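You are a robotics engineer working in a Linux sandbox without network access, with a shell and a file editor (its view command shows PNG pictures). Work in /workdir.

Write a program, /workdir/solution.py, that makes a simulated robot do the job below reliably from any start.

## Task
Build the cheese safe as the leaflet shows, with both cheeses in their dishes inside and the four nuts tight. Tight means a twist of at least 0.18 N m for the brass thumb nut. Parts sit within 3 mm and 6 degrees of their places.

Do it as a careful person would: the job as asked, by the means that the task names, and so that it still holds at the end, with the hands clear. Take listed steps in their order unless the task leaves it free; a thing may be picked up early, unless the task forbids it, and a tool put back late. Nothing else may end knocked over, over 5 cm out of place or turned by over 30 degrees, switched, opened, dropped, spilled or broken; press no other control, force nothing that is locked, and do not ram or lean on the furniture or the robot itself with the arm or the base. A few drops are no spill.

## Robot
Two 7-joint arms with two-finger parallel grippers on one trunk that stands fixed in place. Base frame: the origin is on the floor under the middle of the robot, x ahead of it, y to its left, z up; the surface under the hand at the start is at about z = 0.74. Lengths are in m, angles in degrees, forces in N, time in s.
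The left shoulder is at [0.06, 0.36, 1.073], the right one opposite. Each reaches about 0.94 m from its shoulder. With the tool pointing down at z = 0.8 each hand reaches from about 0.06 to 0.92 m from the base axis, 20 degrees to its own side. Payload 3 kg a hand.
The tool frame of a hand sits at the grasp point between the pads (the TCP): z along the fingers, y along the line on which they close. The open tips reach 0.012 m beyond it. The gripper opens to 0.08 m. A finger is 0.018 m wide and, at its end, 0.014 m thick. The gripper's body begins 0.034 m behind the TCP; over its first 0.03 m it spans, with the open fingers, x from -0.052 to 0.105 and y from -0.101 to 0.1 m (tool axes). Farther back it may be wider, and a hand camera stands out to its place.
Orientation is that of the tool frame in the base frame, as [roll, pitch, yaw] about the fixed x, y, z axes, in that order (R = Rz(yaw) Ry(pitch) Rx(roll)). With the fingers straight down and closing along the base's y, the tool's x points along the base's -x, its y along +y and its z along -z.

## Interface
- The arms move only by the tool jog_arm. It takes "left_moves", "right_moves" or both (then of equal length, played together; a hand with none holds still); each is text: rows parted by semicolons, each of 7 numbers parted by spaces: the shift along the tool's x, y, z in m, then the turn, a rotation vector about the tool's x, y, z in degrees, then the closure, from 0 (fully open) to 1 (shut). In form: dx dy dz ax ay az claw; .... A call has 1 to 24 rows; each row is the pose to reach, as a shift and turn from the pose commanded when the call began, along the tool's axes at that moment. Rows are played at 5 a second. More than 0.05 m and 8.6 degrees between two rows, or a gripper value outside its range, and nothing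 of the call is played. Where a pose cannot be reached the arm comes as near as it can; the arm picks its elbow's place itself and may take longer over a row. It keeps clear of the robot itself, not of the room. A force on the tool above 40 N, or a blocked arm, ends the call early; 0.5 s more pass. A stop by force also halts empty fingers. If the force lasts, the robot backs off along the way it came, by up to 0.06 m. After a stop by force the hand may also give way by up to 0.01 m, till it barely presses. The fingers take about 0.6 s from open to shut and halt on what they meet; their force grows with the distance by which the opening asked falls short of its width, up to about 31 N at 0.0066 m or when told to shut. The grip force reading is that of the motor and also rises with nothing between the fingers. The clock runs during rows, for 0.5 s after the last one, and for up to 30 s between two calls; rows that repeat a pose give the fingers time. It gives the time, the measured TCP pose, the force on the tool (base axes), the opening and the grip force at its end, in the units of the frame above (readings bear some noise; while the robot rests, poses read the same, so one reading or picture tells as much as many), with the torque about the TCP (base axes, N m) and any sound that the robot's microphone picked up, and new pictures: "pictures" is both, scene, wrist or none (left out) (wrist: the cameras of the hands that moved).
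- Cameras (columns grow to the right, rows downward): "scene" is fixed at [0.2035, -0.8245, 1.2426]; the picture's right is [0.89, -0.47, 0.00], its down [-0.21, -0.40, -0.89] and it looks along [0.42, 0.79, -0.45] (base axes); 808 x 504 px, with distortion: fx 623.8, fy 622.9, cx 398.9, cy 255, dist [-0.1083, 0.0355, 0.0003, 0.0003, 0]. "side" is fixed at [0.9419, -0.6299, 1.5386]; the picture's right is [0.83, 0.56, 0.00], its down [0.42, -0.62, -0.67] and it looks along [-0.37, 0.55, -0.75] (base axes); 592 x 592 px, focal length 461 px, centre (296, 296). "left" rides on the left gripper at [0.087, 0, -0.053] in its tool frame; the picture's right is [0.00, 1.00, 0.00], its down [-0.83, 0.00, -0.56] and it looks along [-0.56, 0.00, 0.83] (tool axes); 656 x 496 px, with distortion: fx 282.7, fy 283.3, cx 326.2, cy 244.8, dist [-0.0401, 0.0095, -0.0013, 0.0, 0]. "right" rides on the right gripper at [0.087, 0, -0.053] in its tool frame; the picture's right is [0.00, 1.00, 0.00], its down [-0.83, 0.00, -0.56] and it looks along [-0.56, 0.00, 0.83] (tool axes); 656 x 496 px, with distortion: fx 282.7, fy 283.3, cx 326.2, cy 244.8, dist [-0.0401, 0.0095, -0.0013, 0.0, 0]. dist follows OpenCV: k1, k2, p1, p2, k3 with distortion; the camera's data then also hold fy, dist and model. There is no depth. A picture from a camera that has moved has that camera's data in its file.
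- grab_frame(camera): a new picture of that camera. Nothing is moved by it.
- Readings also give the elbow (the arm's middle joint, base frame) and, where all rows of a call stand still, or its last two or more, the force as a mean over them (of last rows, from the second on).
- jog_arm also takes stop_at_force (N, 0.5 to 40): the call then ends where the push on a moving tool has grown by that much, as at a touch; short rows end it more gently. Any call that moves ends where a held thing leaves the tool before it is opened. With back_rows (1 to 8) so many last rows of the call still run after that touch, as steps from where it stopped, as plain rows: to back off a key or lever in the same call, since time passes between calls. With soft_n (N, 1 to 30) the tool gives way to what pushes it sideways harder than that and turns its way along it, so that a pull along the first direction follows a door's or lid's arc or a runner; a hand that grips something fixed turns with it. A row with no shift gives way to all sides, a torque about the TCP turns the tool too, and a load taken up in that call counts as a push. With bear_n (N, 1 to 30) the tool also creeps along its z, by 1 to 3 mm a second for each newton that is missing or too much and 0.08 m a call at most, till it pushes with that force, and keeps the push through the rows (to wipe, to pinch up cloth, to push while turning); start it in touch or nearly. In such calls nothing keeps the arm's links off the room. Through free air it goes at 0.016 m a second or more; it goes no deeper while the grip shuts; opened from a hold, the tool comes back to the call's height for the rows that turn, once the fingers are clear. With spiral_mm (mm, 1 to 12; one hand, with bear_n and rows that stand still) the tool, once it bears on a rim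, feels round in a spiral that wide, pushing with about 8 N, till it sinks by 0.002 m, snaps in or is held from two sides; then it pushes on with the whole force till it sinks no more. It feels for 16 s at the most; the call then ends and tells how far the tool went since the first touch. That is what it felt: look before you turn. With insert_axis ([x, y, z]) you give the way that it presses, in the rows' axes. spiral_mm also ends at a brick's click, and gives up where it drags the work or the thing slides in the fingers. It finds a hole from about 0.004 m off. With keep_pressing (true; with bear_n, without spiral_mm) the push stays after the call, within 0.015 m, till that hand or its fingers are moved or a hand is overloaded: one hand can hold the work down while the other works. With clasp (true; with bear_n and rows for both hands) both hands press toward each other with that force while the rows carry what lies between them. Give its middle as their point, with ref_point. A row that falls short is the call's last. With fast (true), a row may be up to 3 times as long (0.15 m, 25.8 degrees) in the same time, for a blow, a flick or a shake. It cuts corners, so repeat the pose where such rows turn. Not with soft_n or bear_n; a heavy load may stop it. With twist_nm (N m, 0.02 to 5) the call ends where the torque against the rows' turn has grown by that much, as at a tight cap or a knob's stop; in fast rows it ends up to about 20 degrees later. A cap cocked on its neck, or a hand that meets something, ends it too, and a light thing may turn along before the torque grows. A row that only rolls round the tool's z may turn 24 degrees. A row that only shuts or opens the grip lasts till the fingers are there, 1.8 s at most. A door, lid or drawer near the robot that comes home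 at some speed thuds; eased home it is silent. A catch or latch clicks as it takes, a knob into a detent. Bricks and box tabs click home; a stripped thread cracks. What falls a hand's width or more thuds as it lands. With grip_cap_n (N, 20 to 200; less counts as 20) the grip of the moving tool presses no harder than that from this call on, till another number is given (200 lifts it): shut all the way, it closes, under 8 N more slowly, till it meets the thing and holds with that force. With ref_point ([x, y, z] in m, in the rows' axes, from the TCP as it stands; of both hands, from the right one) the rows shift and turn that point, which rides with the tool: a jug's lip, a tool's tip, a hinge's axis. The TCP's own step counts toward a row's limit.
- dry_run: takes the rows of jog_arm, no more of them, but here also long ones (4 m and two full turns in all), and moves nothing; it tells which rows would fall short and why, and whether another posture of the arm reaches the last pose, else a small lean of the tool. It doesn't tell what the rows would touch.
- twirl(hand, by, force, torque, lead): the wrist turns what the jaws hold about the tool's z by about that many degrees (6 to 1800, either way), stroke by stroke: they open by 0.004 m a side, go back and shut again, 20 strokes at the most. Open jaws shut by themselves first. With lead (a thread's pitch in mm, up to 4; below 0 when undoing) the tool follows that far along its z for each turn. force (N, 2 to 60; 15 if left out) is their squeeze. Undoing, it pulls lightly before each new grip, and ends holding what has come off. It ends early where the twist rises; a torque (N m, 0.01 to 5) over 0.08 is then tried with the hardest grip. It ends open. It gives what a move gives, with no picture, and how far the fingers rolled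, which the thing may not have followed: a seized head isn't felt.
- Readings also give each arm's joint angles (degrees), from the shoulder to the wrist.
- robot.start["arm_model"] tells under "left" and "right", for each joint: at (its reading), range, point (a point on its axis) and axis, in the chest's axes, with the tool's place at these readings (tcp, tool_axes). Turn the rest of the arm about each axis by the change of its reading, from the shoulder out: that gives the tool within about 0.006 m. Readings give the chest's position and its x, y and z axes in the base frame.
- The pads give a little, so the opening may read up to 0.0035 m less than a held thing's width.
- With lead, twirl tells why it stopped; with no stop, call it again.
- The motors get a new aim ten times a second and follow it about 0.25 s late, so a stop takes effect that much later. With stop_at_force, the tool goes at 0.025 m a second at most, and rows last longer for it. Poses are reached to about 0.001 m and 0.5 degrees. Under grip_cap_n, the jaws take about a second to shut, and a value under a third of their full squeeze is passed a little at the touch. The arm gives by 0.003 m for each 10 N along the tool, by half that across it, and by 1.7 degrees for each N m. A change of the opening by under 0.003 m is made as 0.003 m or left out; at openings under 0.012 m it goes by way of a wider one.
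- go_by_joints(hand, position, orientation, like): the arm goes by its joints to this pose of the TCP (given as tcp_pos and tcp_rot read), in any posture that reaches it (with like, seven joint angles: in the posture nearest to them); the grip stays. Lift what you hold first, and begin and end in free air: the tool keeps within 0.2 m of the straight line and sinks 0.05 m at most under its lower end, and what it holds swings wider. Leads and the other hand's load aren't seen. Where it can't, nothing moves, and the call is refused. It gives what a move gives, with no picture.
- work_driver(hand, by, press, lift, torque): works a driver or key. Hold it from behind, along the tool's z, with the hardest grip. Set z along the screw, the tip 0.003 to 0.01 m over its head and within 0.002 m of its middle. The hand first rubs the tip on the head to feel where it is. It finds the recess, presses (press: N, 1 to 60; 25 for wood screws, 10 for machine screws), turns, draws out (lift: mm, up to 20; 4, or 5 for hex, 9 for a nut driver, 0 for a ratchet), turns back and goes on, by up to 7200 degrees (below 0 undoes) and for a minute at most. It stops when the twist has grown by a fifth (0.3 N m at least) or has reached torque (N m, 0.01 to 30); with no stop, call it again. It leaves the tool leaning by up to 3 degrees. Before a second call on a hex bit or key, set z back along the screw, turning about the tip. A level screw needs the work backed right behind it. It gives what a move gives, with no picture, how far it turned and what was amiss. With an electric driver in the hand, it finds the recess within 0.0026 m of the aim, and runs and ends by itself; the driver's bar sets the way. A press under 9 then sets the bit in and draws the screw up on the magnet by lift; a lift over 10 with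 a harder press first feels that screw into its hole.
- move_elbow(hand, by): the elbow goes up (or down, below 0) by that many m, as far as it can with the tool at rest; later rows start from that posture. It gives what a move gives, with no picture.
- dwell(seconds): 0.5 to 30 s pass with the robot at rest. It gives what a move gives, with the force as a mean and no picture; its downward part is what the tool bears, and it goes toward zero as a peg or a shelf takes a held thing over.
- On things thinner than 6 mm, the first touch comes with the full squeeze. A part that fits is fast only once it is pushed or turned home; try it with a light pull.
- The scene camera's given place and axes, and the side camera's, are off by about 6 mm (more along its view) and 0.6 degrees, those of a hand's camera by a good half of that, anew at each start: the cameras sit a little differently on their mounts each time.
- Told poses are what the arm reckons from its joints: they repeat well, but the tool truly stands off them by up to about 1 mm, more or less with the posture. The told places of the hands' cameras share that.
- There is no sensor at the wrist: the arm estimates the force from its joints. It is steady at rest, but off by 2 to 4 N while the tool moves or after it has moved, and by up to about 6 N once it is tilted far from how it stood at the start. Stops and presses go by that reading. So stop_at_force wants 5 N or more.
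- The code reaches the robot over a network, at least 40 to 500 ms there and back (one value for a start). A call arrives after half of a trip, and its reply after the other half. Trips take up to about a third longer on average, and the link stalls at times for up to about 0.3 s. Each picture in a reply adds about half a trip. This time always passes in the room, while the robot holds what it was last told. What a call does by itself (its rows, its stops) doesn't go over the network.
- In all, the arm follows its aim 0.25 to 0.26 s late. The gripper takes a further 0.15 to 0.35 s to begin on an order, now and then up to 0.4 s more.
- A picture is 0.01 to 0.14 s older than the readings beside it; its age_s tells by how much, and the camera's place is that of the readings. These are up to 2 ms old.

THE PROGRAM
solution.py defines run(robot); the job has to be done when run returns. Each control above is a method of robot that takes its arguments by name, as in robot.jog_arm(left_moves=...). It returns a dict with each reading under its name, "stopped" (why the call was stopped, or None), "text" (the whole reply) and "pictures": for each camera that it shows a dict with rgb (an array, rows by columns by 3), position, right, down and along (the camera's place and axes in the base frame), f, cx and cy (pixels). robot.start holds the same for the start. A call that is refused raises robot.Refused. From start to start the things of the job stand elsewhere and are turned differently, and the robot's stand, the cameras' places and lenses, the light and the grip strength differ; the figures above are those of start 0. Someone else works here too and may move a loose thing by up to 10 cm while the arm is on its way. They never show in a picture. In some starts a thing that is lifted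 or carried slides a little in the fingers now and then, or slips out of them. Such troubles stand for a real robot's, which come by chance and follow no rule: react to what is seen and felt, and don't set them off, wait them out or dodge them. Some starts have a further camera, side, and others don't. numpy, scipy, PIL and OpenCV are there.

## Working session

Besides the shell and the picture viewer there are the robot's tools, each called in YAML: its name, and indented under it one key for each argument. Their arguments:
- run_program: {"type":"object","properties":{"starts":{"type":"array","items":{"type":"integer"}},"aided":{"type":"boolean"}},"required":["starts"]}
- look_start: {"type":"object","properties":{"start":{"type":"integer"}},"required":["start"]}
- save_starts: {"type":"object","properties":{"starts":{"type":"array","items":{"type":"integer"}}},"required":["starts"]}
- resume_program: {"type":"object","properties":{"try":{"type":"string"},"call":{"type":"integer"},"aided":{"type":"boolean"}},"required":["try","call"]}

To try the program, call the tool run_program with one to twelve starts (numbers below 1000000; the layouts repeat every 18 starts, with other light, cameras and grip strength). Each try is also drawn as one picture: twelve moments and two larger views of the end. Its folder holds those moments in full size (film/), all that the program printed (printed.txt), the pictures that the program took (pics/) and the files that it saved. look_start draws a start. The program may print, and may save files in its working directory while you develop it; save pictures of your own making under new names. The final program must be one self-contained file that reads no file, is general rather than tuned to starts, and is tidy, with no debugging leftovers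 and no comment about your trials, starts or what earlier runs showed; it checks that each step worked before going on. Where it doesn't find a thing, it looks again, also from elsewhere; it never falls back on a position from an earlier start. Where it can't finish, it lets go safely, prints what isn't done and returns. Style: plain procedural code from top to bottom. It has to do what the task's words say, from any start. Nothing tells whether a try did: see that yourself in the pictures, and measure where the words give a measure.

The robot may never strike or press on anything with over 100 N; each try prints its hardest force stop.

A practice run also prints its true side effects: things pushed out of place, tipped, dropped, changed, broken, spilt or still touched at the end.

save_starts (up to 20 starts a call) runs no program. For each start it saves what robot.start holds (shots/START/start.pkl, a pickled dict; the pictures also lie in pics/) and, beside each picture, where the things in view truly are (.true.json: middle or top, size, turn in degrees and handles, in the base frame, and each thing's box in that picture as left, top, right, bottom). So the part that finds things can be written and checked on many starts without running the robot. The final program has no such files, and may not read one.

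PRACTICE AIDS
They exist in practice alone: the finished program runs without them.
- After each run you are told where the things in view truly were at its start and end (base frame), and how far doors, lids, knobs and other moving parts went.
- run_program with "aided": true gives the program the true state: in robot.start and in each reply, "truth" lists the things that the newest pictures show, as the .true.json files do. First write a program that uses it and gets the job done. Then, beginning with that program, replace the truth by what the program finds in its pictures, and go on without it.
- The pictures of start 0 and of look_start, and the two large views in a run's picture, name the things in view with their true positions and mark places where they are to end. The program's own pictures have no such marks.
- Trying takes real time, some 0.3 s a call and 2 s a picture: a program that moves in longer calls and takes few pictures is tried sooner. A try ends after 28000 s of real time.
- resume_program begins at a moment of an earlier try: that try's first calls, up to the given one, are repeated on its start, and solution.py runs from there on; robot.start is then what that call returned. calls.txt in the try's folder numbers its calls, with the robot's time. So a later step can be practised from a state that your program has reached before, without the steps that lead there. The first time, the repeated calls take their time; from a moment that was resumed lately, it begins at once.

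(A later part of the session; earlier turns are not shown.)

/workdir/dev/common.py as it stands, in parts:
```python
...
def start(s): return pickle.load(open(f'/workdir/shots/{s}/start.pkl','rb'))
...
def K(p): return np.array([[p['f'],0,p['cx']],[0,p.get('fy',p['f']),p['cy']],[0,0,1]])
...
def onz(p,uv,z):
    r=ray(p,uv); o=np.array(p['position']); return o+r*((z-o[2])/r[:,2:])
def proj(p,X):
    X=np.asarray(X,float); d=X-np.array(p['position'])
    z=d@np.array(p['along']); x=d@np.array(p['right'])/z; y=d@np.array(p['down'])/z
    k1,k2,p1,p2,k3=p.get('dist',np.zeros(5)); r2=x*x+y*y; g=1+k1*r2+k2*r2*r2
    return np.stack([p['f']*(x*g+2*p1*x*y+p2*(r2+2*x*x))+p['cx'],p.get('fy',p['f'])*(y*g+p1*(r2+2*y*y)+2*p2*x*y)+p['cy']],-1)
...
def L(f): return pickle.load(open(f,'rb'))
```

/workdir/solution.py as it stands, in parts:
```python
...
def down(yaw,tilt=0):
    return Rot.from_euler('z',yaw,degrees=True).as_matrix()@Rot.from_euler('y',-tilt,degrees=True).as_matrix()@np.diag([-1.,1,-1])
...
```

View /workdir/dev/v.png

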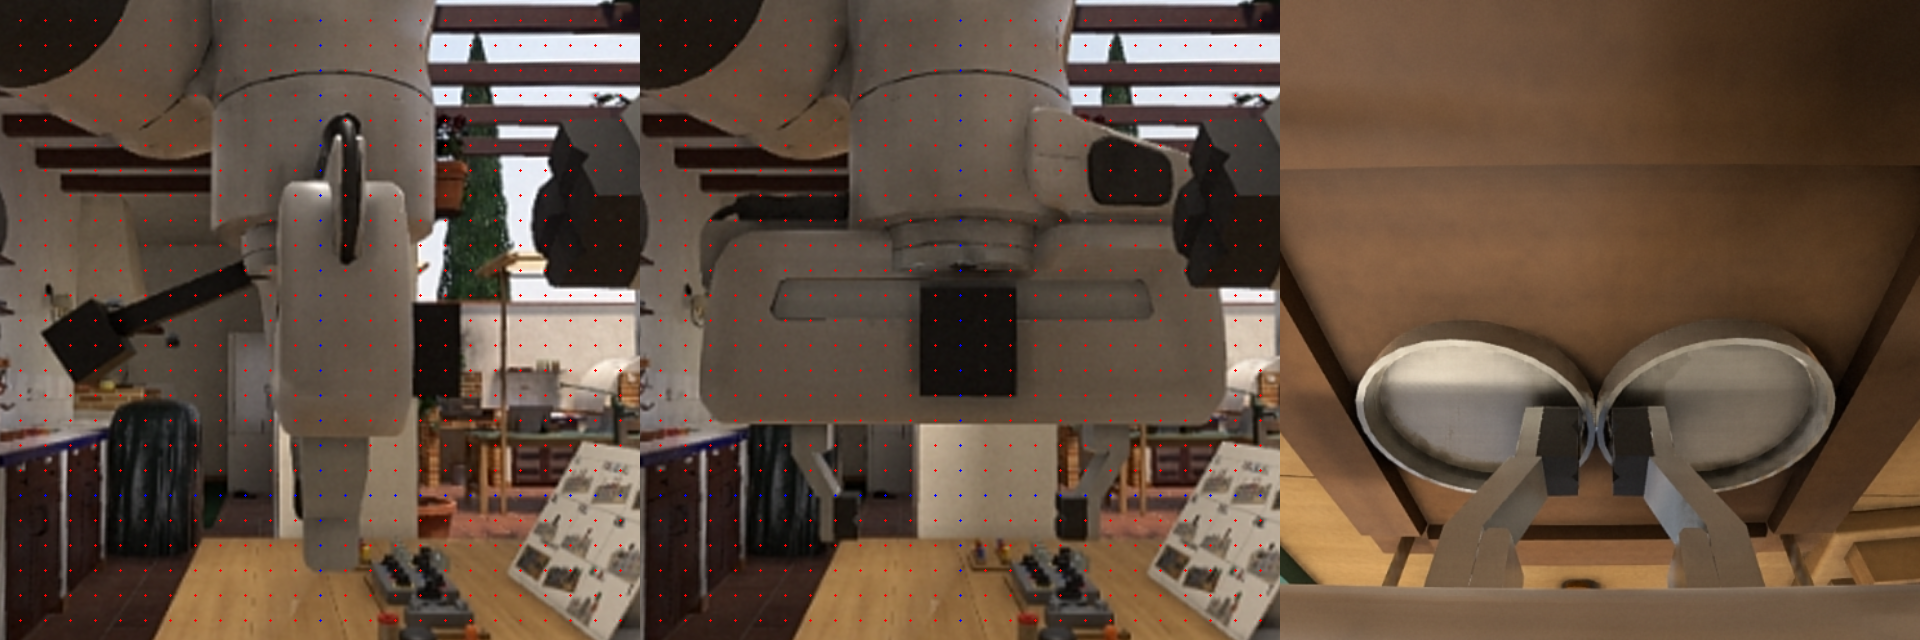

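```bash
cd /workdir; python3 - <<'E'
import sys; sys.path.insert(0,'dev')
from common import *
out=[]
for R,names,c,yaw in (('runs/005_start0/',['cal_left%d'%i for i in (0,1,2,9,10)]+['cal_right%d'%i for i in (1,3,8,11)],(0.648,0.021),-86),('runs/004_start8/',['base','base2','base4','post'],(0.411,0.037),110),('runs/003_start0/',['base','post'],(0.648,0.021),-86)):
  for n in names:
    p=L(R+n+'.pkl')
    for k in range(4):
        a=np.radians(yaw+45+90*k); X=np.array([c[0]+0.116*np.cos(a),c[1]+0.116*np.sin(a),0.879])
        d=(X-p['position'])@p['along']
        if d<0.03: continue
        uv=proj(p,X)
        if not(20<uv[0]<636 and 20<uv[1]<310): continue
        w=X-p['position']; w/=np.linalg.norm(w); e1=np.cross(w,[0,0,1]); e1/=np.linalg.norm(e1); e2=np.cross(e1,w)
        g=np.arange(-100,100)*0.00018; u,v=np.meshgrid(g,-g); m=proj(p,X+u[...,None]*e1+v[...,None]*e2).astype(np.float32)
        im=cv2.remap(p['rgb'][:,:,::-1].copy(),m[...,0],m[...,1],cv2.INTER_CUBIC)
        cv2.putText(im,'%d %d'%(np.linalg.norm(X-p['position'])*1000,np.degrees(np.arccos(-w[2]))),(2,12),0,0.4,(0,0,255))
        out.append(im)
print(len(out)); out=out[:24]
while len(out)%8: out.append(out[0]*0)
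cv2.imwrite('dev/v.png',np.vstack([np.hstack(out[i:i+8]) for i in range(0,len(out),8)]))
E
```

```text
25
```

View /workdir/dev/v.png

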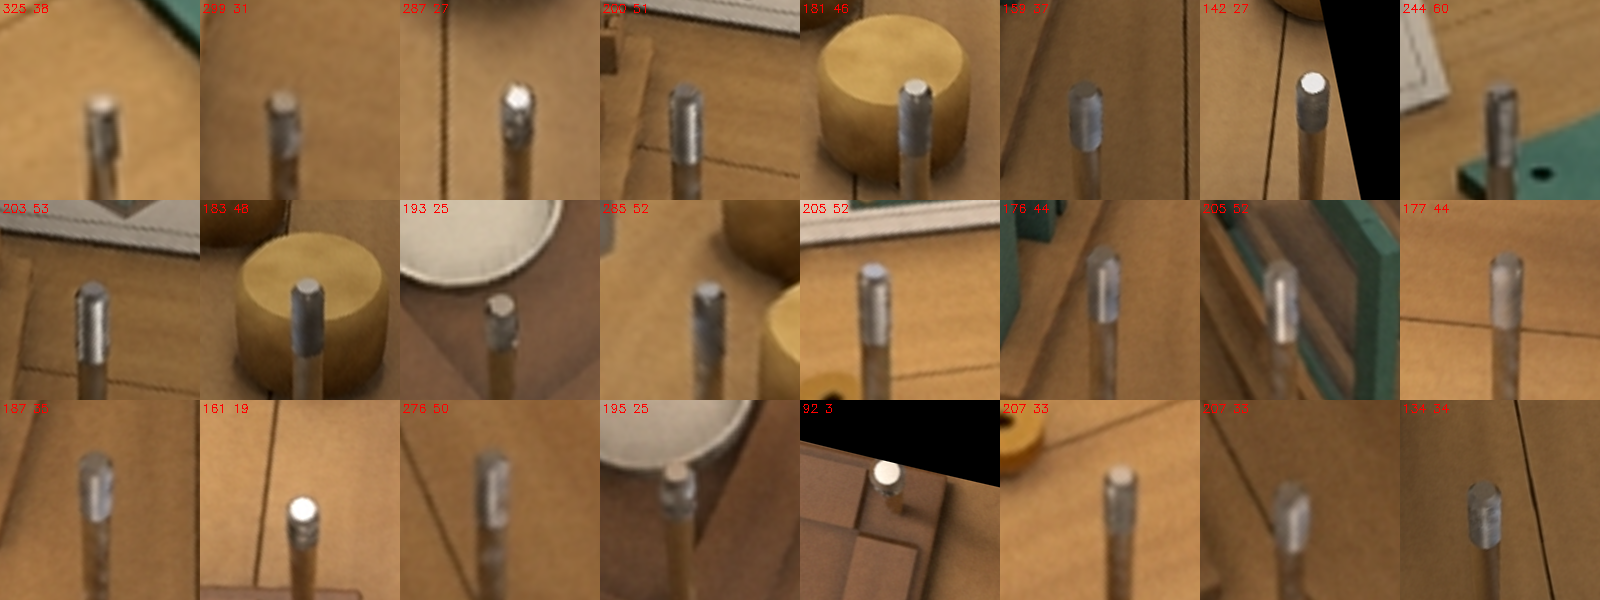

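```bash
cd /workdir; python3 - <<'E'
import sys; sys.path.insert(0,'dev')
from common import *
from scipy.spatial.transform import Rotation as Rot
np.set_printoptions(precision=4,suppress=True,linewidth=150)
def mount(p,pos,R):
    C=np.stack([p['right'],p['down'],p['along']],1); return R.T@(p['position']-pos), (R.T@C)[:,2], (R.T@C)[:,0]
for s in range(5):
    d=start(s)
    for h in('left','right'):
        print(s,h,*mount(d['pictures'][h],d[h+'_tcp_pos'],Rot.from_euler('xyz',d[h+'_tcp_rot'],degrees=True).as_matrix()))
for i in (0,3,6,8,10):
    p=L('runs/005_start0/cal_left%d.pkl'%i); print(*mount(p,*p['tcp']),p['age_s'])
E
```

```text
0 left [ 0.0864  0.0006 -0.0542] [-0.5624 -0.0008  0.8269] [-0.0008  1.      0.0003]
0 right [ 0.086   0.0004 -0.0553] [-0.5622 -0.001   0.827 ] [-0.0002  1.      0.001 ]
1 left [ 0.0875 -0.0006 -0.0541] [-0.5632  0.0015  0.8264] [ 0.0004  1.     -0.0016]
1 right [ 0.0872 -0.0002 -0.0544] [-0.5637  0.0008  0.8259] [ 0.0003  1.     -0.0009]
2 left [ 0.0873  0.0005 -0.0544] [-0.5605  0.0003  0.8281] [-0.0005  1.     -0.0007]
2 right [ 0.0874  0.0007 -0.055 ] [-0.5607  0.      0.828 ] [-0.001   1.     -0.0007]
3 left [ 0.0858  0.0004 -0.0543] [-0.5617 -0.0002  0.8274] [0.0011 1.     0.001 ]
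3 right [ 0.0861  0.0002 -0.0545] [-0.5615 -0.0005  0.8275] [0.0008 1.     0.0011]
4 left [ 0.0871 -0.0009 -0.0541] [-0.5615 -0.0011  0.8275] [-0.0008  1.      0.0008]
4 right [ 0.0869 -0.0005 -0.0545] [-0.5623 -0.0011  0.827 ] [-0.0001  1.      0.0014]
[ 0.087   0.0009 -0.0539] [-0.5623 -0.      0.827 ] [0.0004 1.     0.0003] 0.133
[ 0.0863 -0.0003 -0.0543] [-0.5626 -0.0011  0.8267] [-0.0013  1.      0.0005] 0.12
[ 0.0879  0.0005 -0.054 ] [-0.5624  0.0002  0.8269] [0.0006 1.0001 0.0002] 0.132
[ 0.087   0.0011 -0.0544] [-0.5615 -0.0001  0.8274] [-0.      1.      0.0001] 0.111
[ 0.0864  0.0013 -0.0543] [-0.5615 -0.0002  0.8274] [-0.0006  1.0001 -0.0001] 0.133
```

```bash
cd /workdir; cat > dev/geom.py <<'E'
import sys; sys.path.insert(0,'/workdir/dev')
from common import *
from scipy.spatial.transform import Rotation as Rot
from scipy.optimize import least_squares
np.set_printoptions(precision=4,suppress=True,linewidth=170)
def Rz(a): return Rot.from_euler('z',a).as_matrix()
def camof(p,mode):
    if mode=='cam': 
        C=np.stack([p['right'],p['down'],p['along']],1); return p['position'],Rot.from_matrix(C).as_matrix()
    pos,R=p['tcp']; M=np.array([[0,-.827,-.5622],[1,0,0],[0,-.5622,.827]]); return pos+R@[.087,0,-.0543],R@Rot.from_matrix(M).as_matrix()
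def pr(p,mode,cal,X):
    c,C=camof(p,mode); c=c+C@cal[:3]; C=C@Rot.from_rotvec(cal[3:6]).as_matrix()
    q=dict(p); q.update(position=c,right=C[:,0],down=C[:,1],along=C[:,2],f=p['f']*(1+cal[6]),fy=p['fy']*(1+cal[6]),cx=p['cx']+cal[7],cy=p['cy']+cal[8],dist=p['dist']+[cal[9],0,0,0,0])
    return proj(q,X),(X-c)@C[:,2]
names='ro zd dx half zp rod rt zt ri'.split()
G0=np.array([.035,.770,.035,.1,.756,.082,.003,.8862,.032])
def model(g,cam):
    ro,zd,dx,half,zp,rod,rt,zt,ri=g; P=[];N=[];K=[];T=[];I=[]
    def add(p,t,n,k,i):
        P.append(p);T.append(np.broadcast_to(t,p.shape));N.append(np.broadcast_to(n,p.shape));K.append(np.broadcast_to(k,p.shape));I.append(np.full(len(p),i))
    a=np.linspace(0,2*np.pi,48,endpoint=False); n=np.stack([np.cos(a),np.sin(a),0*a],1); t=np.stack([-np.sin(a),np.cos(a),0*a],1)
    for s in(-1,1):
        p=n*ro+[s*dx,0,zd]; p0=n*.035+[s*.035,0,.77]; ok=(abs(p0[:,0])>.004); far=((cam-p0)*n).sum(1)<0
        add(p[ok&far],t[ok&far],n[ok&far],[0,0,1.],0)
        add(p[ok&~far],t[ok&~far],n[ok&~far],[.33,.33,.33],1)
    for k in range(4):
        R=Rz(k*np.pi/2); c=R.T@cam; u=np.linspace(-.09,.09,19)
        z=zp if c[0]<.1 else .74
        add(np.stack([0*u+half,u,0*u+z],1)@R.T,R@[0,1.,0],R@[1.,0,0],[-.5,-.5,0],2 if c[0]<.1 else 3)
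        r0=R@[.082,.082,0]; r=R@[rod,rod,0]; w=(cam-r0)*[1,1,0]; d=np.linalg.norm(w); w/=d; e=np.array([-w[1],w[0],0])
        if d>.03:
          for s in(-1,1):
            zz=np.linspace(.873,.884,6); add(r+s*e*rt+zz[:,None]*[0,0,1],[0,0,1.],s*e,[-.7,0,.7],4)
    return [np.vstack(x) for x in(P,T,N,K)]+[np.concatenate(I)]
def world(x,P): return P@Rz(x[2]).T+[x[0],x[1],0]
def match(p,uv,nn,K,r):
    im=p.setdefault('im',cv2.GaussianBlur(p['rgb'].astype(np.float32),(0,0),.7))
    o=np.arange(-r-1,r+1.01,.5); m=(uv[:,None]+o[None,:,None]*nn[:,None]).astype(np.float32)
    pf=cv2.remap(im,m[...,0],m[...,1],cv2.INTER_CUBIC); g=((pf[:,:-2]-pf[:,2:])*K[:,None]).sum(2); o=o[1:-1]
    j=np.argmax(g[:,1:-1]*np.exp(-.5*(o[1:-1]/r)**2),1)+1; i=np.arange(len(j)); a,b,c=g[i,j-1],g[i,j],g[i,j+1]
    ok=(b>=a)&(b>=c)&(b>3); d=o[j]+.25*(a-c)/np.minimum(a-2*b+c,-1e-6)
    return d,ok
def run(pics,x0,mode,free_int=False,pervw=False,verbose=True):
    nv=len(pics); z=np.r_[x0,np.zeros(10),G0,np.zeros(3*nv)]
    sig=np.r_[1,1,1,[.01]*3,[.02]*3,np.array([.02,5,5,.02])*(1 if free_int else 1e-5),.01,.01,.01,1e-6,.01,.01,.01,1e-6,1e-6,[.0005 if pervw else 1e-7]*(3*nv)]
    z0=z.copy()
    for r in(10,7,4,2.5,2,2):
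        obs=[]
        for vi,p in enumerate(pics):
            cam=Rz(z[2]).T@(p['position']-[z[0],z[1],0]); P,T,N,K,I=model(z[13:22],cam); off=z[22+3*vi:25+3*vi]
            uv,dp=pr(p,mode,z[3:13],world(z,P)+off); t=pr(p,mode,z[3:13],world(z,P+T*1e-4)+off)[0]-uv; t/=np.linalg.norm(t,axis=1)[:,None]; nn=t[:,::-1]*[1,-1]
            nn*=np.sign(((pr(p,mode,z[3:13],world(z,P+N*1e-4)+off)[0]-uv)*nn).sum(1))[:,None]
            vis=(dp>.03)&(uv[:,0]>8)&(uv[:,0]<648)&(uv[:,1]>8)&((uv[:,1]<305)|((uv[:,1]<440)&(abs(uv[:,0]-326)<85)))
            d,ok=match(p,np.where(vis[:,None],uv,50),nn,K,r); ok&=vis; obs.append((cam,ok,(uv+nn*d[:,None])[ok],nn[ok],I[ok]))
        def res(z):
            out=[((pr(p,mode,z[3:13],world(z,model(z[13:22],cam)[0][ok])+z[22+3*vi:25+3*vi])[0]-q)*nn).sum(1) for vi,(p,(cam,ok,q,nn,I)) in enumerate(zip(pics,obs))]
            return out
        for it in range(2):
            e=np.concatenate(res(z)); act=np.where(sig>2e-6 )[0]; act=[a for a in act if (free_int or not 9<=a<13) and (r<5 or not 13<=a<22)]
            J=np.stack([(np.concatenate(res(z+np.eye(len(z))[a]*1e-5))-e)/1e-5 for a in act],1)
            for _ in range(6):
                dz=np.zeros(len(act)) if _==0 else dz
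                w=1/(1+((e+J@dz)/max(.3,r/6))**2)/.5**2
                dz=-np.linalg.solve(J.T@(J*w[:,None])+np.diag(1/sig[act]**2),J.T@(w*e)+(z-z0)[act]/sig[act]**2)
            z[act]+=dz
    R=res(z)
    print(mode,'pose',z[:2],np.degrees(z[2]).round(2),'t mm',z[3:6]*1e3,'rot deg',np.degrees(z[6:9]),'int',z[9:13]); print('  ',dict(zip(names,(z[13:22]*1000).round(2).tolist())))
    print('   med|e| per view',np.array([np.median(abs(e)) for e in R]).round(2)); I=np.concatenate([o[4] for o in obs]); e=np.concatenate(R)
    print('   per kind med',[(np.median(e[I==k]).round(2).item(),np.median(abs(e[I==k])).round(2).item(),int((I==k).sum())) for k in range(5)])
    if pervw: print((z[22:].reshape(-1,3)*1e3).T.round(2))
    return z
if __name__=='__main__':
  for h in('left','right'):
    pics=[L('/workdir/runs/005_start0/cal_%s%d.pkl'%(h,i)) for i in range(12)]
    for mode in('cam','tcp'): run(pics,[.648,.021,np.radians(-86)],mode)
    run(pics,[.648,.021,np.radians(-86)],'cam',True)
E
time python3 dev/geom.py
```

```text
cam pose [0.6486 0.0213] -85.96 t mm [ 0.8284  4.936  -1.9109] rot deg [-0.1892 -0.0493  0.0976] int [0. 0. 0. 0.]
   {'ro': 32.89, 'zd': 771.27, 'dx': 33.01, 'half': 100.0, 'zp': 761.89, 'rod': 81.95, 'rt': 2.97, 'zt': 886.2, 'ri': 32.0}
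   med|e| per view [0.29 0.24 0.15 0.11 0.08 0.17 0.09 0.11 0.11 0.1  0.16 0.09]
   per kind med [(-0.0, 0.1, 594), (-0.03, 0.12, 330), (-0.02, 0.14, 639), (1.12, 1.12, 16), (0.01, 0.17, 296)]
tcp pose [0.6477 0.0207] -85.95 t mm [ 0.8702  4.0582 -1.0961] rot deg [-0.1999 -0.0542  0.109 ] int [0. 0. 0. 0.]
   {'ro': 32.9, 'zd': 770.09, 'dx': 33.04, 'half': 100.0, 'zp': 760.87, 'rod': 82.05, 'rt': 2.97, 'zt': 886.2, 'ri': 32.0}
   med|e| per view [0.09 0.22 0.08 0.12 0.13 0.12 0.11 0.13 0.16 0.1  0.12 0.11]
   per kind med [(0.01, 0.11, 591), (-0.03, 0.12, 313), (-0.01, 0.13, 642), (0.93, 0.97, 17), (0.01, 0.12, 290)]
cam pose [0.6486 0.0213] -85.96 t mm [ 0.7389  5.2411 -2.7241] rot deg [-0.1721 -0.0313  0.1016] int [ 0.0035  0.0108  0.2656 -0.0001]
   {'ro': 32.88, 'zd': 771.24, 'dx': 33.0, 'half': 100.0, 'zp': 761.76, 'rod': 82.01, 'rt': 2.97, 'zt': 886.2, 'ri': 32.0}
   med|e| per view [0.22 0.24 0.15 0.1  0.08 0.18 0.1  0.1  0.11 0.11 0.16 0.08]
   per kind med [(-0.01, 0.1, 593), (-0.02, 0.12, 321), (-0.01, 0.14, 650), (1.14, 1.15, 17), (0.01, 0.16, 285)]
cam pose [0.6484 0.0223] -85.95 t mm [-2.9659  0.0837 -3.7402] rot deg [-0.246   0.0018  0.0167] int [0. 0. 0. 0.]
   {'ro': 33.0, 'zd': 772.77, 'dx': 33.01, 'half': 100.0, 'zp': 763.46, 'rod': 82.04, 'rt': 2.96, 'zt': 886.2, 'ri': 32.0}
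   med|e| per view [0.17 0.12 0.09 0.14 0.12 0.12 0.09 0.14 0.12 0.11 0.14 0.16]
   per kind med [(-0.0, 0.09, 605), (-0.02, 0.12, 321), (-0.02, 0.13, 662), (1.07, 1.13, 24), (0.0, 0.21, 299)]
tcp pose [0.6481 0.0217] -85.95 t mm [-2.955   0.3932 -2.8942] rot deg [-0.2131 -0.0379  0.0659] int [0. 0. 0. 0.]
   {'ro': 32.99, 'zd': 771.31, 'dx': 33.0, 'half': 100.0, 'zp': 761.91, 'rod': 81.97, 'rt': 3.0, 'zt': 886.2, 'ri': 32.0}
   med|e| per view [0.15 0.22 0.11 0.16 0.12 0.1  0.15 0.12 0.13 0.12 0.3  0.38]
   per kind med [(-0.0, 0.13, 581), (-0.03, 0.14, 309), (-0.03, 0.16, 650), (0.7, 0.71, 28), (0.0, 0.18, 318)]
cam pose [0.6484 0.0223] -85.97 t mm [-2.9668  0.2445 -4.4324] rot deg [-0.1778 -0.067   0.0171] int [ 0.0024 -0.365  -0.1533  0.0024]
   {'ro': 33.01, 'zd': 772.7, 'dx': 33.03, 'half': 100.0, 'zp': 763.38, 'rod': 82.02, 'rt': 2.95, 'zt': 886.2, 'ri': 32.0}
   med|e| per view [0.13 0.11 0.11 0.15 0.11 0.12 0.09 0.13 0.12 0.11 0.18 0.14]
   per kind med [(-0.0, 0.09, 599), (-0.02, 0.12, 313), (-0.02, 0.13, 669), (1.08, 1.15, 29), (0.02, 0.23, 315)]
real	0m11.577s
user	0m10.780s
sys	0m0.782s
```

```bash
cd /workdir
mkdir -p src; cat > src/a_head.py <<'E'
"""Builds the cheese safe: cheeses, corner posts, back board, gauze panels, roof and thumb nuts."""
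import itertools

import cv2
import numpy as np
from scipy import ndimage
from scipy.spatial.transform import Rotation

HANDS = ("left", "right")
SIDE = {"left": 1, "right": -1}
UP = np.array([0.0, 0.0, 1.0])

# Sizes of the kit (m). Heights of the safe count from the table.
TABLE = 0.74
PLATE_HALF, PLATE_TOP, SILL_TOP = 0.1, 0.022, 0.028
DISH_RADIUS, DISH_FLOOR, DISH_RIM = 0.033, 0.024, 0.0315
ROD_OFFSET, ROD_RADIUS, ROD_TOP = 0.082, 0.003, 0.147
POST_HALF, POST_LENGTH, POST_PITCH = 0.012, 0.1, 0.058
PANEL_HALF, PANEL_THICK, PANEL_HEIGHT, PANEL_PITCH = 0.0743, 0.006, 0.093, 0.048
HOLDER_FLOOR = 0.012
ROOF_HALF, ROOF_THICK, ROOF_HOLE = 0.103, 0.008, 0.004
HANDLE_HALF, HANDLE_THICK, HANDLE_HEIGHT = 0.035, 0.016, 0.028
CHEESE_RADIUS, CHEESE_HEIGHT = 0.0275, 0.038
NUT_RADIUS, NUT_HOLE, NUT_HEIGHT = 0.0133, 0.0037, 0.016

# The arm.
UPPER_ARM, FOREARM, WRIST_OFFSET, WRIST_TO_TCP = 0.3266, 0.3928, 0.088, 0.207
OPEN = 0.08
TRAVEL_HEIGHT = TABLE + 0.28

# How the colour changes from outside an outline to inside it (red, green, blue).
GREEN = (-0.7, 0.7, 0.0)
WHITE = (0.0, 0.0, 1.0)
GREY = (-0.7, 0.0, 0.7)
LIGHT = (0.58, 0.58, 0.58)
DARK = (-0.58, -0.58, -0.58)
ANY = (0.0, 0.0, 0.0)

# What the program knows: the robot, its last reply, the hands' state and the things found.
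now = {}


# ---------------------------------------------------------------- poses (4 x 4 matrices) and boxes

def pose_of(position, yaw=0.0):
    pose = np.eye(4)
    pose[:3, :3] = Rotation.from_euler("z", yaw, degrees=True).as_matrix()
    pose[:3, 3] = position
    return pose


def nudge(step):
    """The pose made of a shift (m) and a rotation vector (radians)."""
    pose = np.eye(4)
    pose[:3, :3] = Rotation.from_rotvec(step[3:]).as_matrix()
    pose[:3, 3] = step[:3]
    return pose


def inverse(pose):
    return np.linalg.inv(pose)


def apply(pose, points):
    return np.asarray(points, float) @ pose[:3, :3].T + pose[:3, 3]


def shifted(pose, shift):
    return pose_of(shift) @ pose


def yaw_of(pose):
    return np.degrees(np.arctan2(pose[1, 0], pose[0, 0]))


def lean_of(pose):
    return np.degrees(np.arccos(min(1.0, abs(pose[2, 2]))))


def gap(a, b):
    """The level distance between two poses."""
    return np.linalg.norm(a[:2, 3] - b[:2, 3])


def wrap(angle, period=360.0):
    return (angle + period / 2) % period - period / 2


def unit(vectors):
    return vectors / np.maximum(np.linalg.norm(vectors, axis=-1, keepdims=True), 1e-12)


def tool_pose(position, yaw, tilt=0.0, lean=0.0):
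    """Fingers down. At yaw 0 the camera is on the robot's side and a tilt points the fingers ahead."""
    turn = Rotation.from_euler("ZYX", [yaw, -tilt, lean], degrees=True).as_matrix()
    pose = pose_of(position)
    pose[:3, :3] = turn @ np.diag([-1.0, 1.0, -1.0])
    return pose


def box(pose, low, high):
    low, high = np.array(low, float), np.array(high, float)
    return pose @ pose_of((low + high) / 2), (high - low) / 2


def box_distance(solid, points):
    outside = np.abs(apply(inverse(solid[0]), points)) - solid[1]
    return np.linalg.norm(np.maximum(outside, 0), axis=-1) + np.minimum(outside.max(axis=-1), 0)


def hidden(eye, points, solids, margin):
    """Which points lie behind one of the boxes, these grown by the margin."""
    blocked = np.zeros(points.shape[:-1], bool)
    for frame, half in solids:
        back = inverse(frame)
        start = apply(back, eye)
        rays = apply(back, points) - start
        rays[np.abs(rays) < 1e-9] = 1e-9
        first, second = (-half - margin - start) / rays, (half + margin - start) / rays
        enter, leave = np.minimum(first, second).max(axis=-1), np.maximum(first, second).min(axis=-1)
        blocked |= (enter < leave) & (enter < 1) & (leave > 0)
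    return blocked


E
cat > src/b_motion.py <<'E'
# ---------------------------------------------------------------- moving the arms

def tool(hand):
    pose = pose_of(now["reply"][hand + "_tcp_pos"])
    pose[:3, :3] = Rotation.from_euler("xyz", now["reply"][hand + "_tcp_rot"], degrees=True).as_matrix()
    return pose


def width(hand):
    return now["reply"][hand + "_gripper_width"]


def force(hand):
    return np.array(now["reply"][hand + "_ft_force"])


def bearing(hand, position):
    """The direction in which a point lies from the shoulder."""
    way = position[:2] - now["shoulder"][hand][:2]
    return np.degrees(np.arctan2(way[1], way[0]))


def wrist_turn(hand, pose):
    """How far the last joint is from the middle of its range at this pose."""
    heading = np.degrees(np.arctan2(-pose[0, 1], pose[1, 1]))
    return wrap(heading - bearing(hand, pose[:3, 3]) + 45 * SIDE[hand])


def line_to(hand, start, goal, stride, turn):
    """Poses along a straight line. The wrist turns the way that its range allows."""
    swing = (wrist_turn(hand, goal) - wrist_turn(hand, start)
             + wrap(bearing(hand, goal[:3, 3]) - bearing(hand, start[:3, 3])))
    rest = Rotation.from_matrix(start[:3, :3].T @ pose_of((0, 0, 0), -swing)[:3, :3] @ goal[:3, :3]).as_rotvec()
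    shift = goal[:3, 3] - start[:3, 3]
    count = int(np.ceil(max(np.linalg.norm(shift) / stride, np.hypot(swing, np.degrees(np.linalg.norm(rest))) / turn,
                            1e-6)))
    poses = []
    for share in np.arange(1, count + 1) / count:
        pose = pose_of(start[:3, 3] + share * shift, share * swing)
        pose[:3, :3] = pose[:3, :3] @ start[:3, :3] @ Rotation.from_rotvec(share * rest).as_matrix()
        poses.append(pose)
    return poses


def rows_text(hand, start, poses):
    rows = []
    for pose in poses:
        step = inverse(start) @ pose
        turn = Rotation.from_matrix(step[:3, :3]).as_rotvec(degrees=True)
        rows.append(" ".join("%.5f" % value for value in (*step[:3, 3], *turn, 1 - now["opening"][hand] / OPEN)))
    return ";".join(rows)


def play(paths, **options):
    """Plays a list of poses for each hand given. Returns False if the robot stopped early."""
    count = max(len(path) for path in paths.values())
    paths = {hand: path + path[-1:] * (count - len(path)) for hand, path in paths.items()}
    starts = {hand: tool(hand) for hand in paths}
    for first in range(0, count, 20):
        rows = {hand + "_moves": rows_text(hand, starts[hand], path[first:first + 20]) for hand, path in paths.items()}
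        now["reply"] = now["robot"].jog_arm(**rows, **options)
        if now["reply"]["stopped"]:
            return False
        starts = {hand: path[min(first + 20, count) - 1] for hand, path in paths.items()}
    return True


def move(hand, *goals, stride=0.045, settle=0, **options):
    """Goes through the goals in straight lines."""
    path = [tool(hand)]
    for goal in goals:
        path += line_to(hand, path[-1], goal, stride, 8.0)
    return play({hand: path[1:] + path[-1:] * settle}, **options)


def move_both(goals, settle=0):
    paths = {hand: line_to(hand, tool(hand), goal, 0.045, 8.0) for hand, goal in goals.items()}
    return play({hand: path + path[-1:] * settle for hand, path in paths.items()})


def set_fingers(hand, opening, **options):
    now["opening"][hand] = opening
    return play({hand: [tool(hand)] * 3}, **options)


def raised(pose, height):
    return shifted(pose, (0, 0, max(0.0, height - pose[2, 3])))


def rest_pose(hand):
    return tool_pose((0.4, 0.45 * SIDE[hand], TABLE + 0.38), 0)


def travel(hand, goal, settle=0):
    """Goes to the goal over everything on the table, after the other arm has made room."""
    other = HANDS[1 - HANDS.index(hand)]
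    if gap(tool(other), rest_pose(other)) > 0.02:
        move(other, raised(tool(other), TRAVEL_HEIGHT), rest_pose(other))
    return move(hand, raised(tool(hand), TRAVEL_HEIGHT), raised(goal, TRAVEL_HEIGHT), goal, settle=settle)


def arm_joints(hand, pose):
    """Wrist and elbow for a pose of the tool, and by how much the arm could stretch further."""
    shoulder, axis = now["shoulder"][hand], pose[:3, 2]
    flange = pose[:3, 3] - WRIST_TO_TCP * axis
    inward = unit((shoulder - flange) - (shoulder - flange) @ axis * axis)
    wrist = flange + WRIST_OFFSET * inward
    span = np.linalg.norm(wrist - shoulder)
    along = (wrist - shoulder) / span
    run = (UPPER_ARM ** 2 - FOREARM ** 2 + span ** 2) / (2 * span)
    elbow = shoulder + run * along + np.sqrt(max(0.0, UPPER_ARM ** 2 - run ** 2)) * unit(UP - along[2] * along)
    return wrist, elbow, UPPER_ARM + FOREARM - span


def spare_reach(hand, pose):
    return arm_joints(hand, pose)[2]


def within_reach(hand, pose, spare=0.01):
    """The pose, drawn toward the shoulder if need be."""
    for _ in range(4):
        lack = max(0.0, spare - spare_reach(hand, pose))
        pose = shifted(pose, lack * unit((now["shoulder"][hand] - pose[:3, 3]) * (1, 1, 0)))
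    return pose


E
cat > src/c_vision.py <<'E'
# ---------------------------------------------------------------- pictures

def camera_pose(picture):
    pose = pose_of(picture["position"])
    pose[:3, :3] = Rotation.from_matrix(np.stack([picture[axis] for axis in ("right", "down", "along")], 1)).as_matrix()
    return pose


def view_of(name, picture):
    view = {"name": name, "rgb": cv2.GaussianBlur(picture["rgb"].astype(np.float32), (0, 0), 0.7),
            "focal": np.array([picture["f"], picture.get("fy", picture["f"])]),
            "centre": np.array([picture["cx"], picture["cy"]]), "dist": picture.get("dist", np.zeros(5)),
            "told": camera_pose(picture), "solids": []}
    if name in HANDS:
        frame, half = tool(name), width(name) / 2
        view["tool"] = frame
        view["solids"] = [box(frame, (-0.022, -0.105, -0.11), (0.022, 0.105, -0.033))]
        for flip in (frame, frame @ pose_of((0, 0, 0), 180)):
            view["solids"] += [box(flip, (-0.009, half, -0.01), (0.009, half + 0.016, 0.012)),
                               box(flip, (-0.01, half + 0.004, -0.018), (0.01, half + 0.021, -0.004)),
                               box(flip, (-0.011, half + 0.004, -0.036), (0.011, half + 0.028, -0.016))]
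    return view


def look(name):
    now["reply"] = now["robot"].grab_frame(camera=name)
    return view_of(name, now["reply"]["pictures"][name])


def eye_of(view):
    return view["tool"] @ now["mount"][view["name"]] if "tool" in view else view["told"]


def project(view, eye, points):
    """Pixels of the points, and whether they lie in the picture."""
    local = apply(inverse(eye), points)
    flat = local[..., :2] / np.maximum(local[..., 2:], 1e-3)
    x, y = flat[..., 0], flat[..., 1]
    k1, k2, p1, p2, _ = view["dist"]
    r2 = x * x + y * y
    radial = 1 + k1 * r2 + k2 * r2 * r2
    bent = np.stack([x * radial + 2 * p1 * x * y + p2 * (r2 + 2 * x * x),
                     y * radial + p1 * (r2 + 2 * y * y) + 2 * p2 * x * y], -1)
    pixels = np.clip(bent * view["focal"] + view["centre"], -5000, 5000)
    inside = (pixels > 3).all(-1) & (pixels < np.array(view["rgb"].shape[1::-1]) - 4).all(-1)
    return pixels, inside & (local[..., 2] > 0.02) & (r2 < 3)


def sample(view, pixels, method=cv2.INTER_LINEAR):
    """Colours at a two-dimensional array of pixels."""
    return cv2.remap(view["rgb"], pixels.astype(np.float32), None, method, borderMode=cv2.BORDER_REPLICATE)


def colours_at(view, points, solids=()):
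    """Colours at a two-dimensional array of points, and which of these points are in sight."""
    eye = eye_of(view)
    pixels, inside = project(view, eye, points)
    inside[inside] = ~hidden(eye[:3, 3], points[inside], view["solids"] + list(solids), 0.001)
    return sample(view, pixels), inside


def greenness(colours):
    """1 on the kit's green paint, 0 on wood, brass and white."""
    red, green = colours[..., 0], colours[..., 1]
    return np.clip((green - red) / (green + red + 10) / 0.08, 0, 1)


def paleness(colours):
    """About 1 on white and grey, 0.5 on wood and less on brass."""
    return colours[..., 2] / (colours[..., :2].max(-1) + 3)


# ---------------------------------------------------------------- fitting outlines to pictures
# An outline is an array with a row for each point: place, direction along it, direction out of it, colour change.

def edge(start, end, out, change, count):
    start, end = np.array(start, float), np.array(end, float)
    points = start + (np.arange(count)[:, None] + 0.5) / count * (end - start)
    return np.hstack([points, np.tile(np.r_[unit(end - start), out, change], (count, 1))])


def ring(centre, radius, change, count):
    angles = np.arange(count) * 2 * np.pi / count
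    out = np.stack([np.cos(angles), np.sin(angles), 0 * angles], 1)
    return np.hstack([centre + radius * out, np.cross(UP, out), out, np.tile(change, (count, 1))])


def facing(outline, eye):
    return ((eye - outline[:, :3]) * outline[:, 6:9]).sum(1) > 0


def flanks(eye, centre, radius, low, high, change, count):
    """The two sides of an upright cylinder as the eye sees them."""
    toward = (eye - (*centre, 0)) * (1, 1, 0)
    distance = np.linalg.norm(toward)
    if distance < 1.5 * radius + 0.2 * (eye[2] - high):
        return np.zeros((0, 12))
    toward, cosine = toward / distance, radius / distance
    outs = [cosine * toward + sign * np.sqrt(1 - cosine ** 2) * np.cross(UP, toward) for sign in (1, -1)]
    return np.vstack([edge((*centre, low) + radius * out, (*centre, high) + radius * out, out, change, count)
                      for out in outs])


def block(eye, low, high, change, spacing, inner=ANY):
    """The edges of a box that the eye sees: its contour with the given change, the others with the inner one."""
    corners, parts = np.array([low, high], float), []
    for axis, ends in itertools.product(range(3), itertools.product((0, 1), repeat=2)):
        across = [(axis + 1) % 3, (axis + 2) % 3]
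        start, end, out = corners[0].copy(), corners[1].copy(), np.zeros(3)
        start[across] = end[across] = corners[ends, across]
        out[across] = np.array(ends) * 2 - 1
        seen = ((eye - start) * out)[across] > 0
        if seen.any():
            count = max(3, int((end[axis] - start[axis]) / spacing))
            trim = 0.001 * np.eye(3)[axis]
            parts.append(edge(start + trim, end - trim, out, inner if seen.all() else change, count))
    return np.vstack(parts)


def placed(pose, outline):
    turn = pose[:3, :3].T
    return np.hstack([apply(pose, outline[:, :3]), outline[:, 3:6] @ turn, outline[:, 6:9] @ turn, outline[:, 9:]])


def match_edges(view, eye, shape, pose, reach, solids):
    """Looks across each point of the outline for its edge. Returns points, pixels found, normals and found flags."""
    outline = shape(apply(inverse(pose), eye[:3, 3]))
    world = placed(pose, outline)
    pixels, inside = project(view, eye, world[:, :3])
    inside &= ~hidden(eye[:3, 3], world[:, :3], view["solids"] + list(solids), 0.001)
    outline, world, pixels = outline[inside], world[inside], pixels[inside]
    if not len(outline):
        return np.zeros((0, 3)), np.zeros((0, 2)), np.zeros((0, 2)), np.zeros(0, bool)
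    normals = unit(project(view, eye, world[:, :3] + 1e-4 * world[:, 3:6])[0] - pixels)[:, ::-1] * (1, -1)
    outward = ((project(view, eye, world[:, :3] + 1e-4 * world[:, 6:9])[0] - pixels) * normals).sum(1)
    normals *= np.where(outward < 0, -1, 1)[:, None]
    offsets = np.arange(-reach - 1, reach + 1.01, 0.5)
    spots = pixels[:, None] + offsets[None, :, None] * normals[:, None]
    sideways = normals[:, None, ::-1] * (1, -1)
    profiles = sum(sample(view, spots + step * sideways, cv2.INTER_CUBIC) for step in (-1, 0, 1)) / 3
    steps, changes = profiles[:, :-2] - profiles[:, 2:], outline[:, None, 9:]
    strength = np.where(changes.any(2), (steps * changes).sum(2), np.linalg.norm(steps, axis=2))
    before, middle, after = strength[:, :-2], strength[:, 1:-1], strength[:, 2:]
    offsets = offsets[2:-2]
    peaks = (middle >= before) & (middle >= after) & (middle > 1.0 + 0.015 * profiles[:, 2:-2].mean(2))
    best = np.argmax(peaks * np.sqrt(np.abs(middle)) * np.exp(-0.5 * (offsets / reach) ** 2), 1)
    before, middle, after, found = (values[np.arange(len(best)), best] for values in (before, middle, after, peaks))
    offset = offsets[best] + found * 0.25 * (before - after) / np.minimum(before - 2 * middle + after, -1e-6)
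    return outline[:, :3], pixels + offset[:, None] * normals, normals, found


def fit(views, shape, pose, doubt, reaches=(8, 4, 2, 1.5), solids=(), calibrate=False):
    """Moves the pose till the shape's outline lies on the edges in the views.

    doubt tells how far the pose may be off: x, y, z in m, then roll, pitch, yaw in degrees. With calibrate, the
    camera's place on its hand is corrected as well. Returns the pose and the share of the outline that was found.
    """
    doubt = np.r_[doubt[:3], np.radians(doubt[3:]), np.array([0.005] * 3 + [0.01] * 3) * calibrate]
    free = np.flatnonzero(doubt)
    eyes = [eye_of(view) for view in views]
    state = np.zeros(12)

    def misses(guess):
        return np.concatenate([
            ((project(view, eye @ nudge(guess[6:]), apply(pose @ nudge(guess[:6]), points))[0] - pixels) * normals).sum(1)
            for view, eye, (points, pixels, normals, _) in zip(views, eyes, matches)])

    for reach in reaches:
        matches = [match_edges(view, eye @ nudge(state[6:]), shape, pose @ nudge(state[:6]), reach, solids)
                   for view, eye in zip(views, eyes)]
        found = np.concatenate([match[3] for match in matches])
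        if found.sum() < 8:
            return pose, 0.0
        errors = misses(state)
        slopes = np.stack([(misses(state + 1e-5 * np.eye(12)[index]) - errors) / 1e-5 for index in free], 1)
        step = np.zeros(len(free))
        for scale in np.geomspace(reach, max(0.35, reach / 6), 8):
            weights = found / (1 + ((errors + slopes @ step) / scale) ** 2) ** 2
            step = -np.linalg.solve(slopes.T @ (slopes * weights[:, None]) + np.diag(doubt[free] ** -2.0),
                                    slopes.T @ (weights * errors) + state[free] / doubt[free] ** 2)
        state[free] += step
    if calibrate:
        now["mount"][views[0]["name"]] = now["mount"][views[0]["name"]] @ nudge(state[6:])
    return pose @ nudge(state[:6]), float(np.mean(found & (np.abs(misses(state)) < 0.8)))


E
cat > dev/t_survey.py <<'E'
import pickle
def base_outline(eye):
    parts=[]
    for sign in (1,-1):
        rim=ring((sign*DISH_RADIUS,0,DISH_RIM),DISH_RADIUS,WHITE,48); parts.append(rim[np.abs(rim[:,0])>0.004])
    return np.vstack(parts)
def run(robot):
    now.update(robot=robot,reply=robot.start,opening={h:OPEN for h in HANDS})
    now['shoulder']={h:np.array(robot.start['arm_model'][h]['point'][0])+robot.start['chest position'] for h in HANDS}
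    now['mount']={h:inverse(tool(h))@camera_pose(robot.start['pictures'][h]) for h in HANDS}
    views=[view_of(n,p) for n,p in robot.start['pictures'].items()]
    truth=robot.start['truth']
    for x,y,z,tilt in ((0.74,0.32,0.38,-15),(0.42,0.40,0.41,-20)):
        move_both({h:tool_pose((x,y*SIDE[h],TABLE+z),0,tilt) for h in HANDS},settle=1)
        views+=[look(h) for h in HANDS]
    c=np.array([t for t in truth if 'base' in t['name']][0]['centre'])
    cal={}
    for h in HANDS:
        cal[h]=[]; az=bearing(h,c)
        for i,(turn,z) in enumerate(((45,0.215),(-40,0.33),(-125,0.215))):
            g=within_reach(h,tool_pose((c[0],c[1],TABLE+z),az+turn*SIDE[h]),0.03)
            if i==0: travel(h,g,settle=1)
            else: move(h,g,settle=1)
            cal[h].append(look(h)); print(h,now['reply'][h+'_joint angles'],wrist_turn(h,tool(h)).round(),(tool(h)-g)[:3,3].round(4))
    for v in views+cal['left']+cal['right']: v['rgb']=v['rgb'].round().astype(np.uint8)
    pickle.dump(dict(views=views,cal=cal,truth=truth,mount=now['mount'],shoulder=now['shoulder']),open('survey.pkl','wb'))
E
cat src/a_head.py src/b_motion.py src/c_vision.py dev/t_survey.py > solution.py; python3 -c "import solution"
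```

```text
(no output)
```

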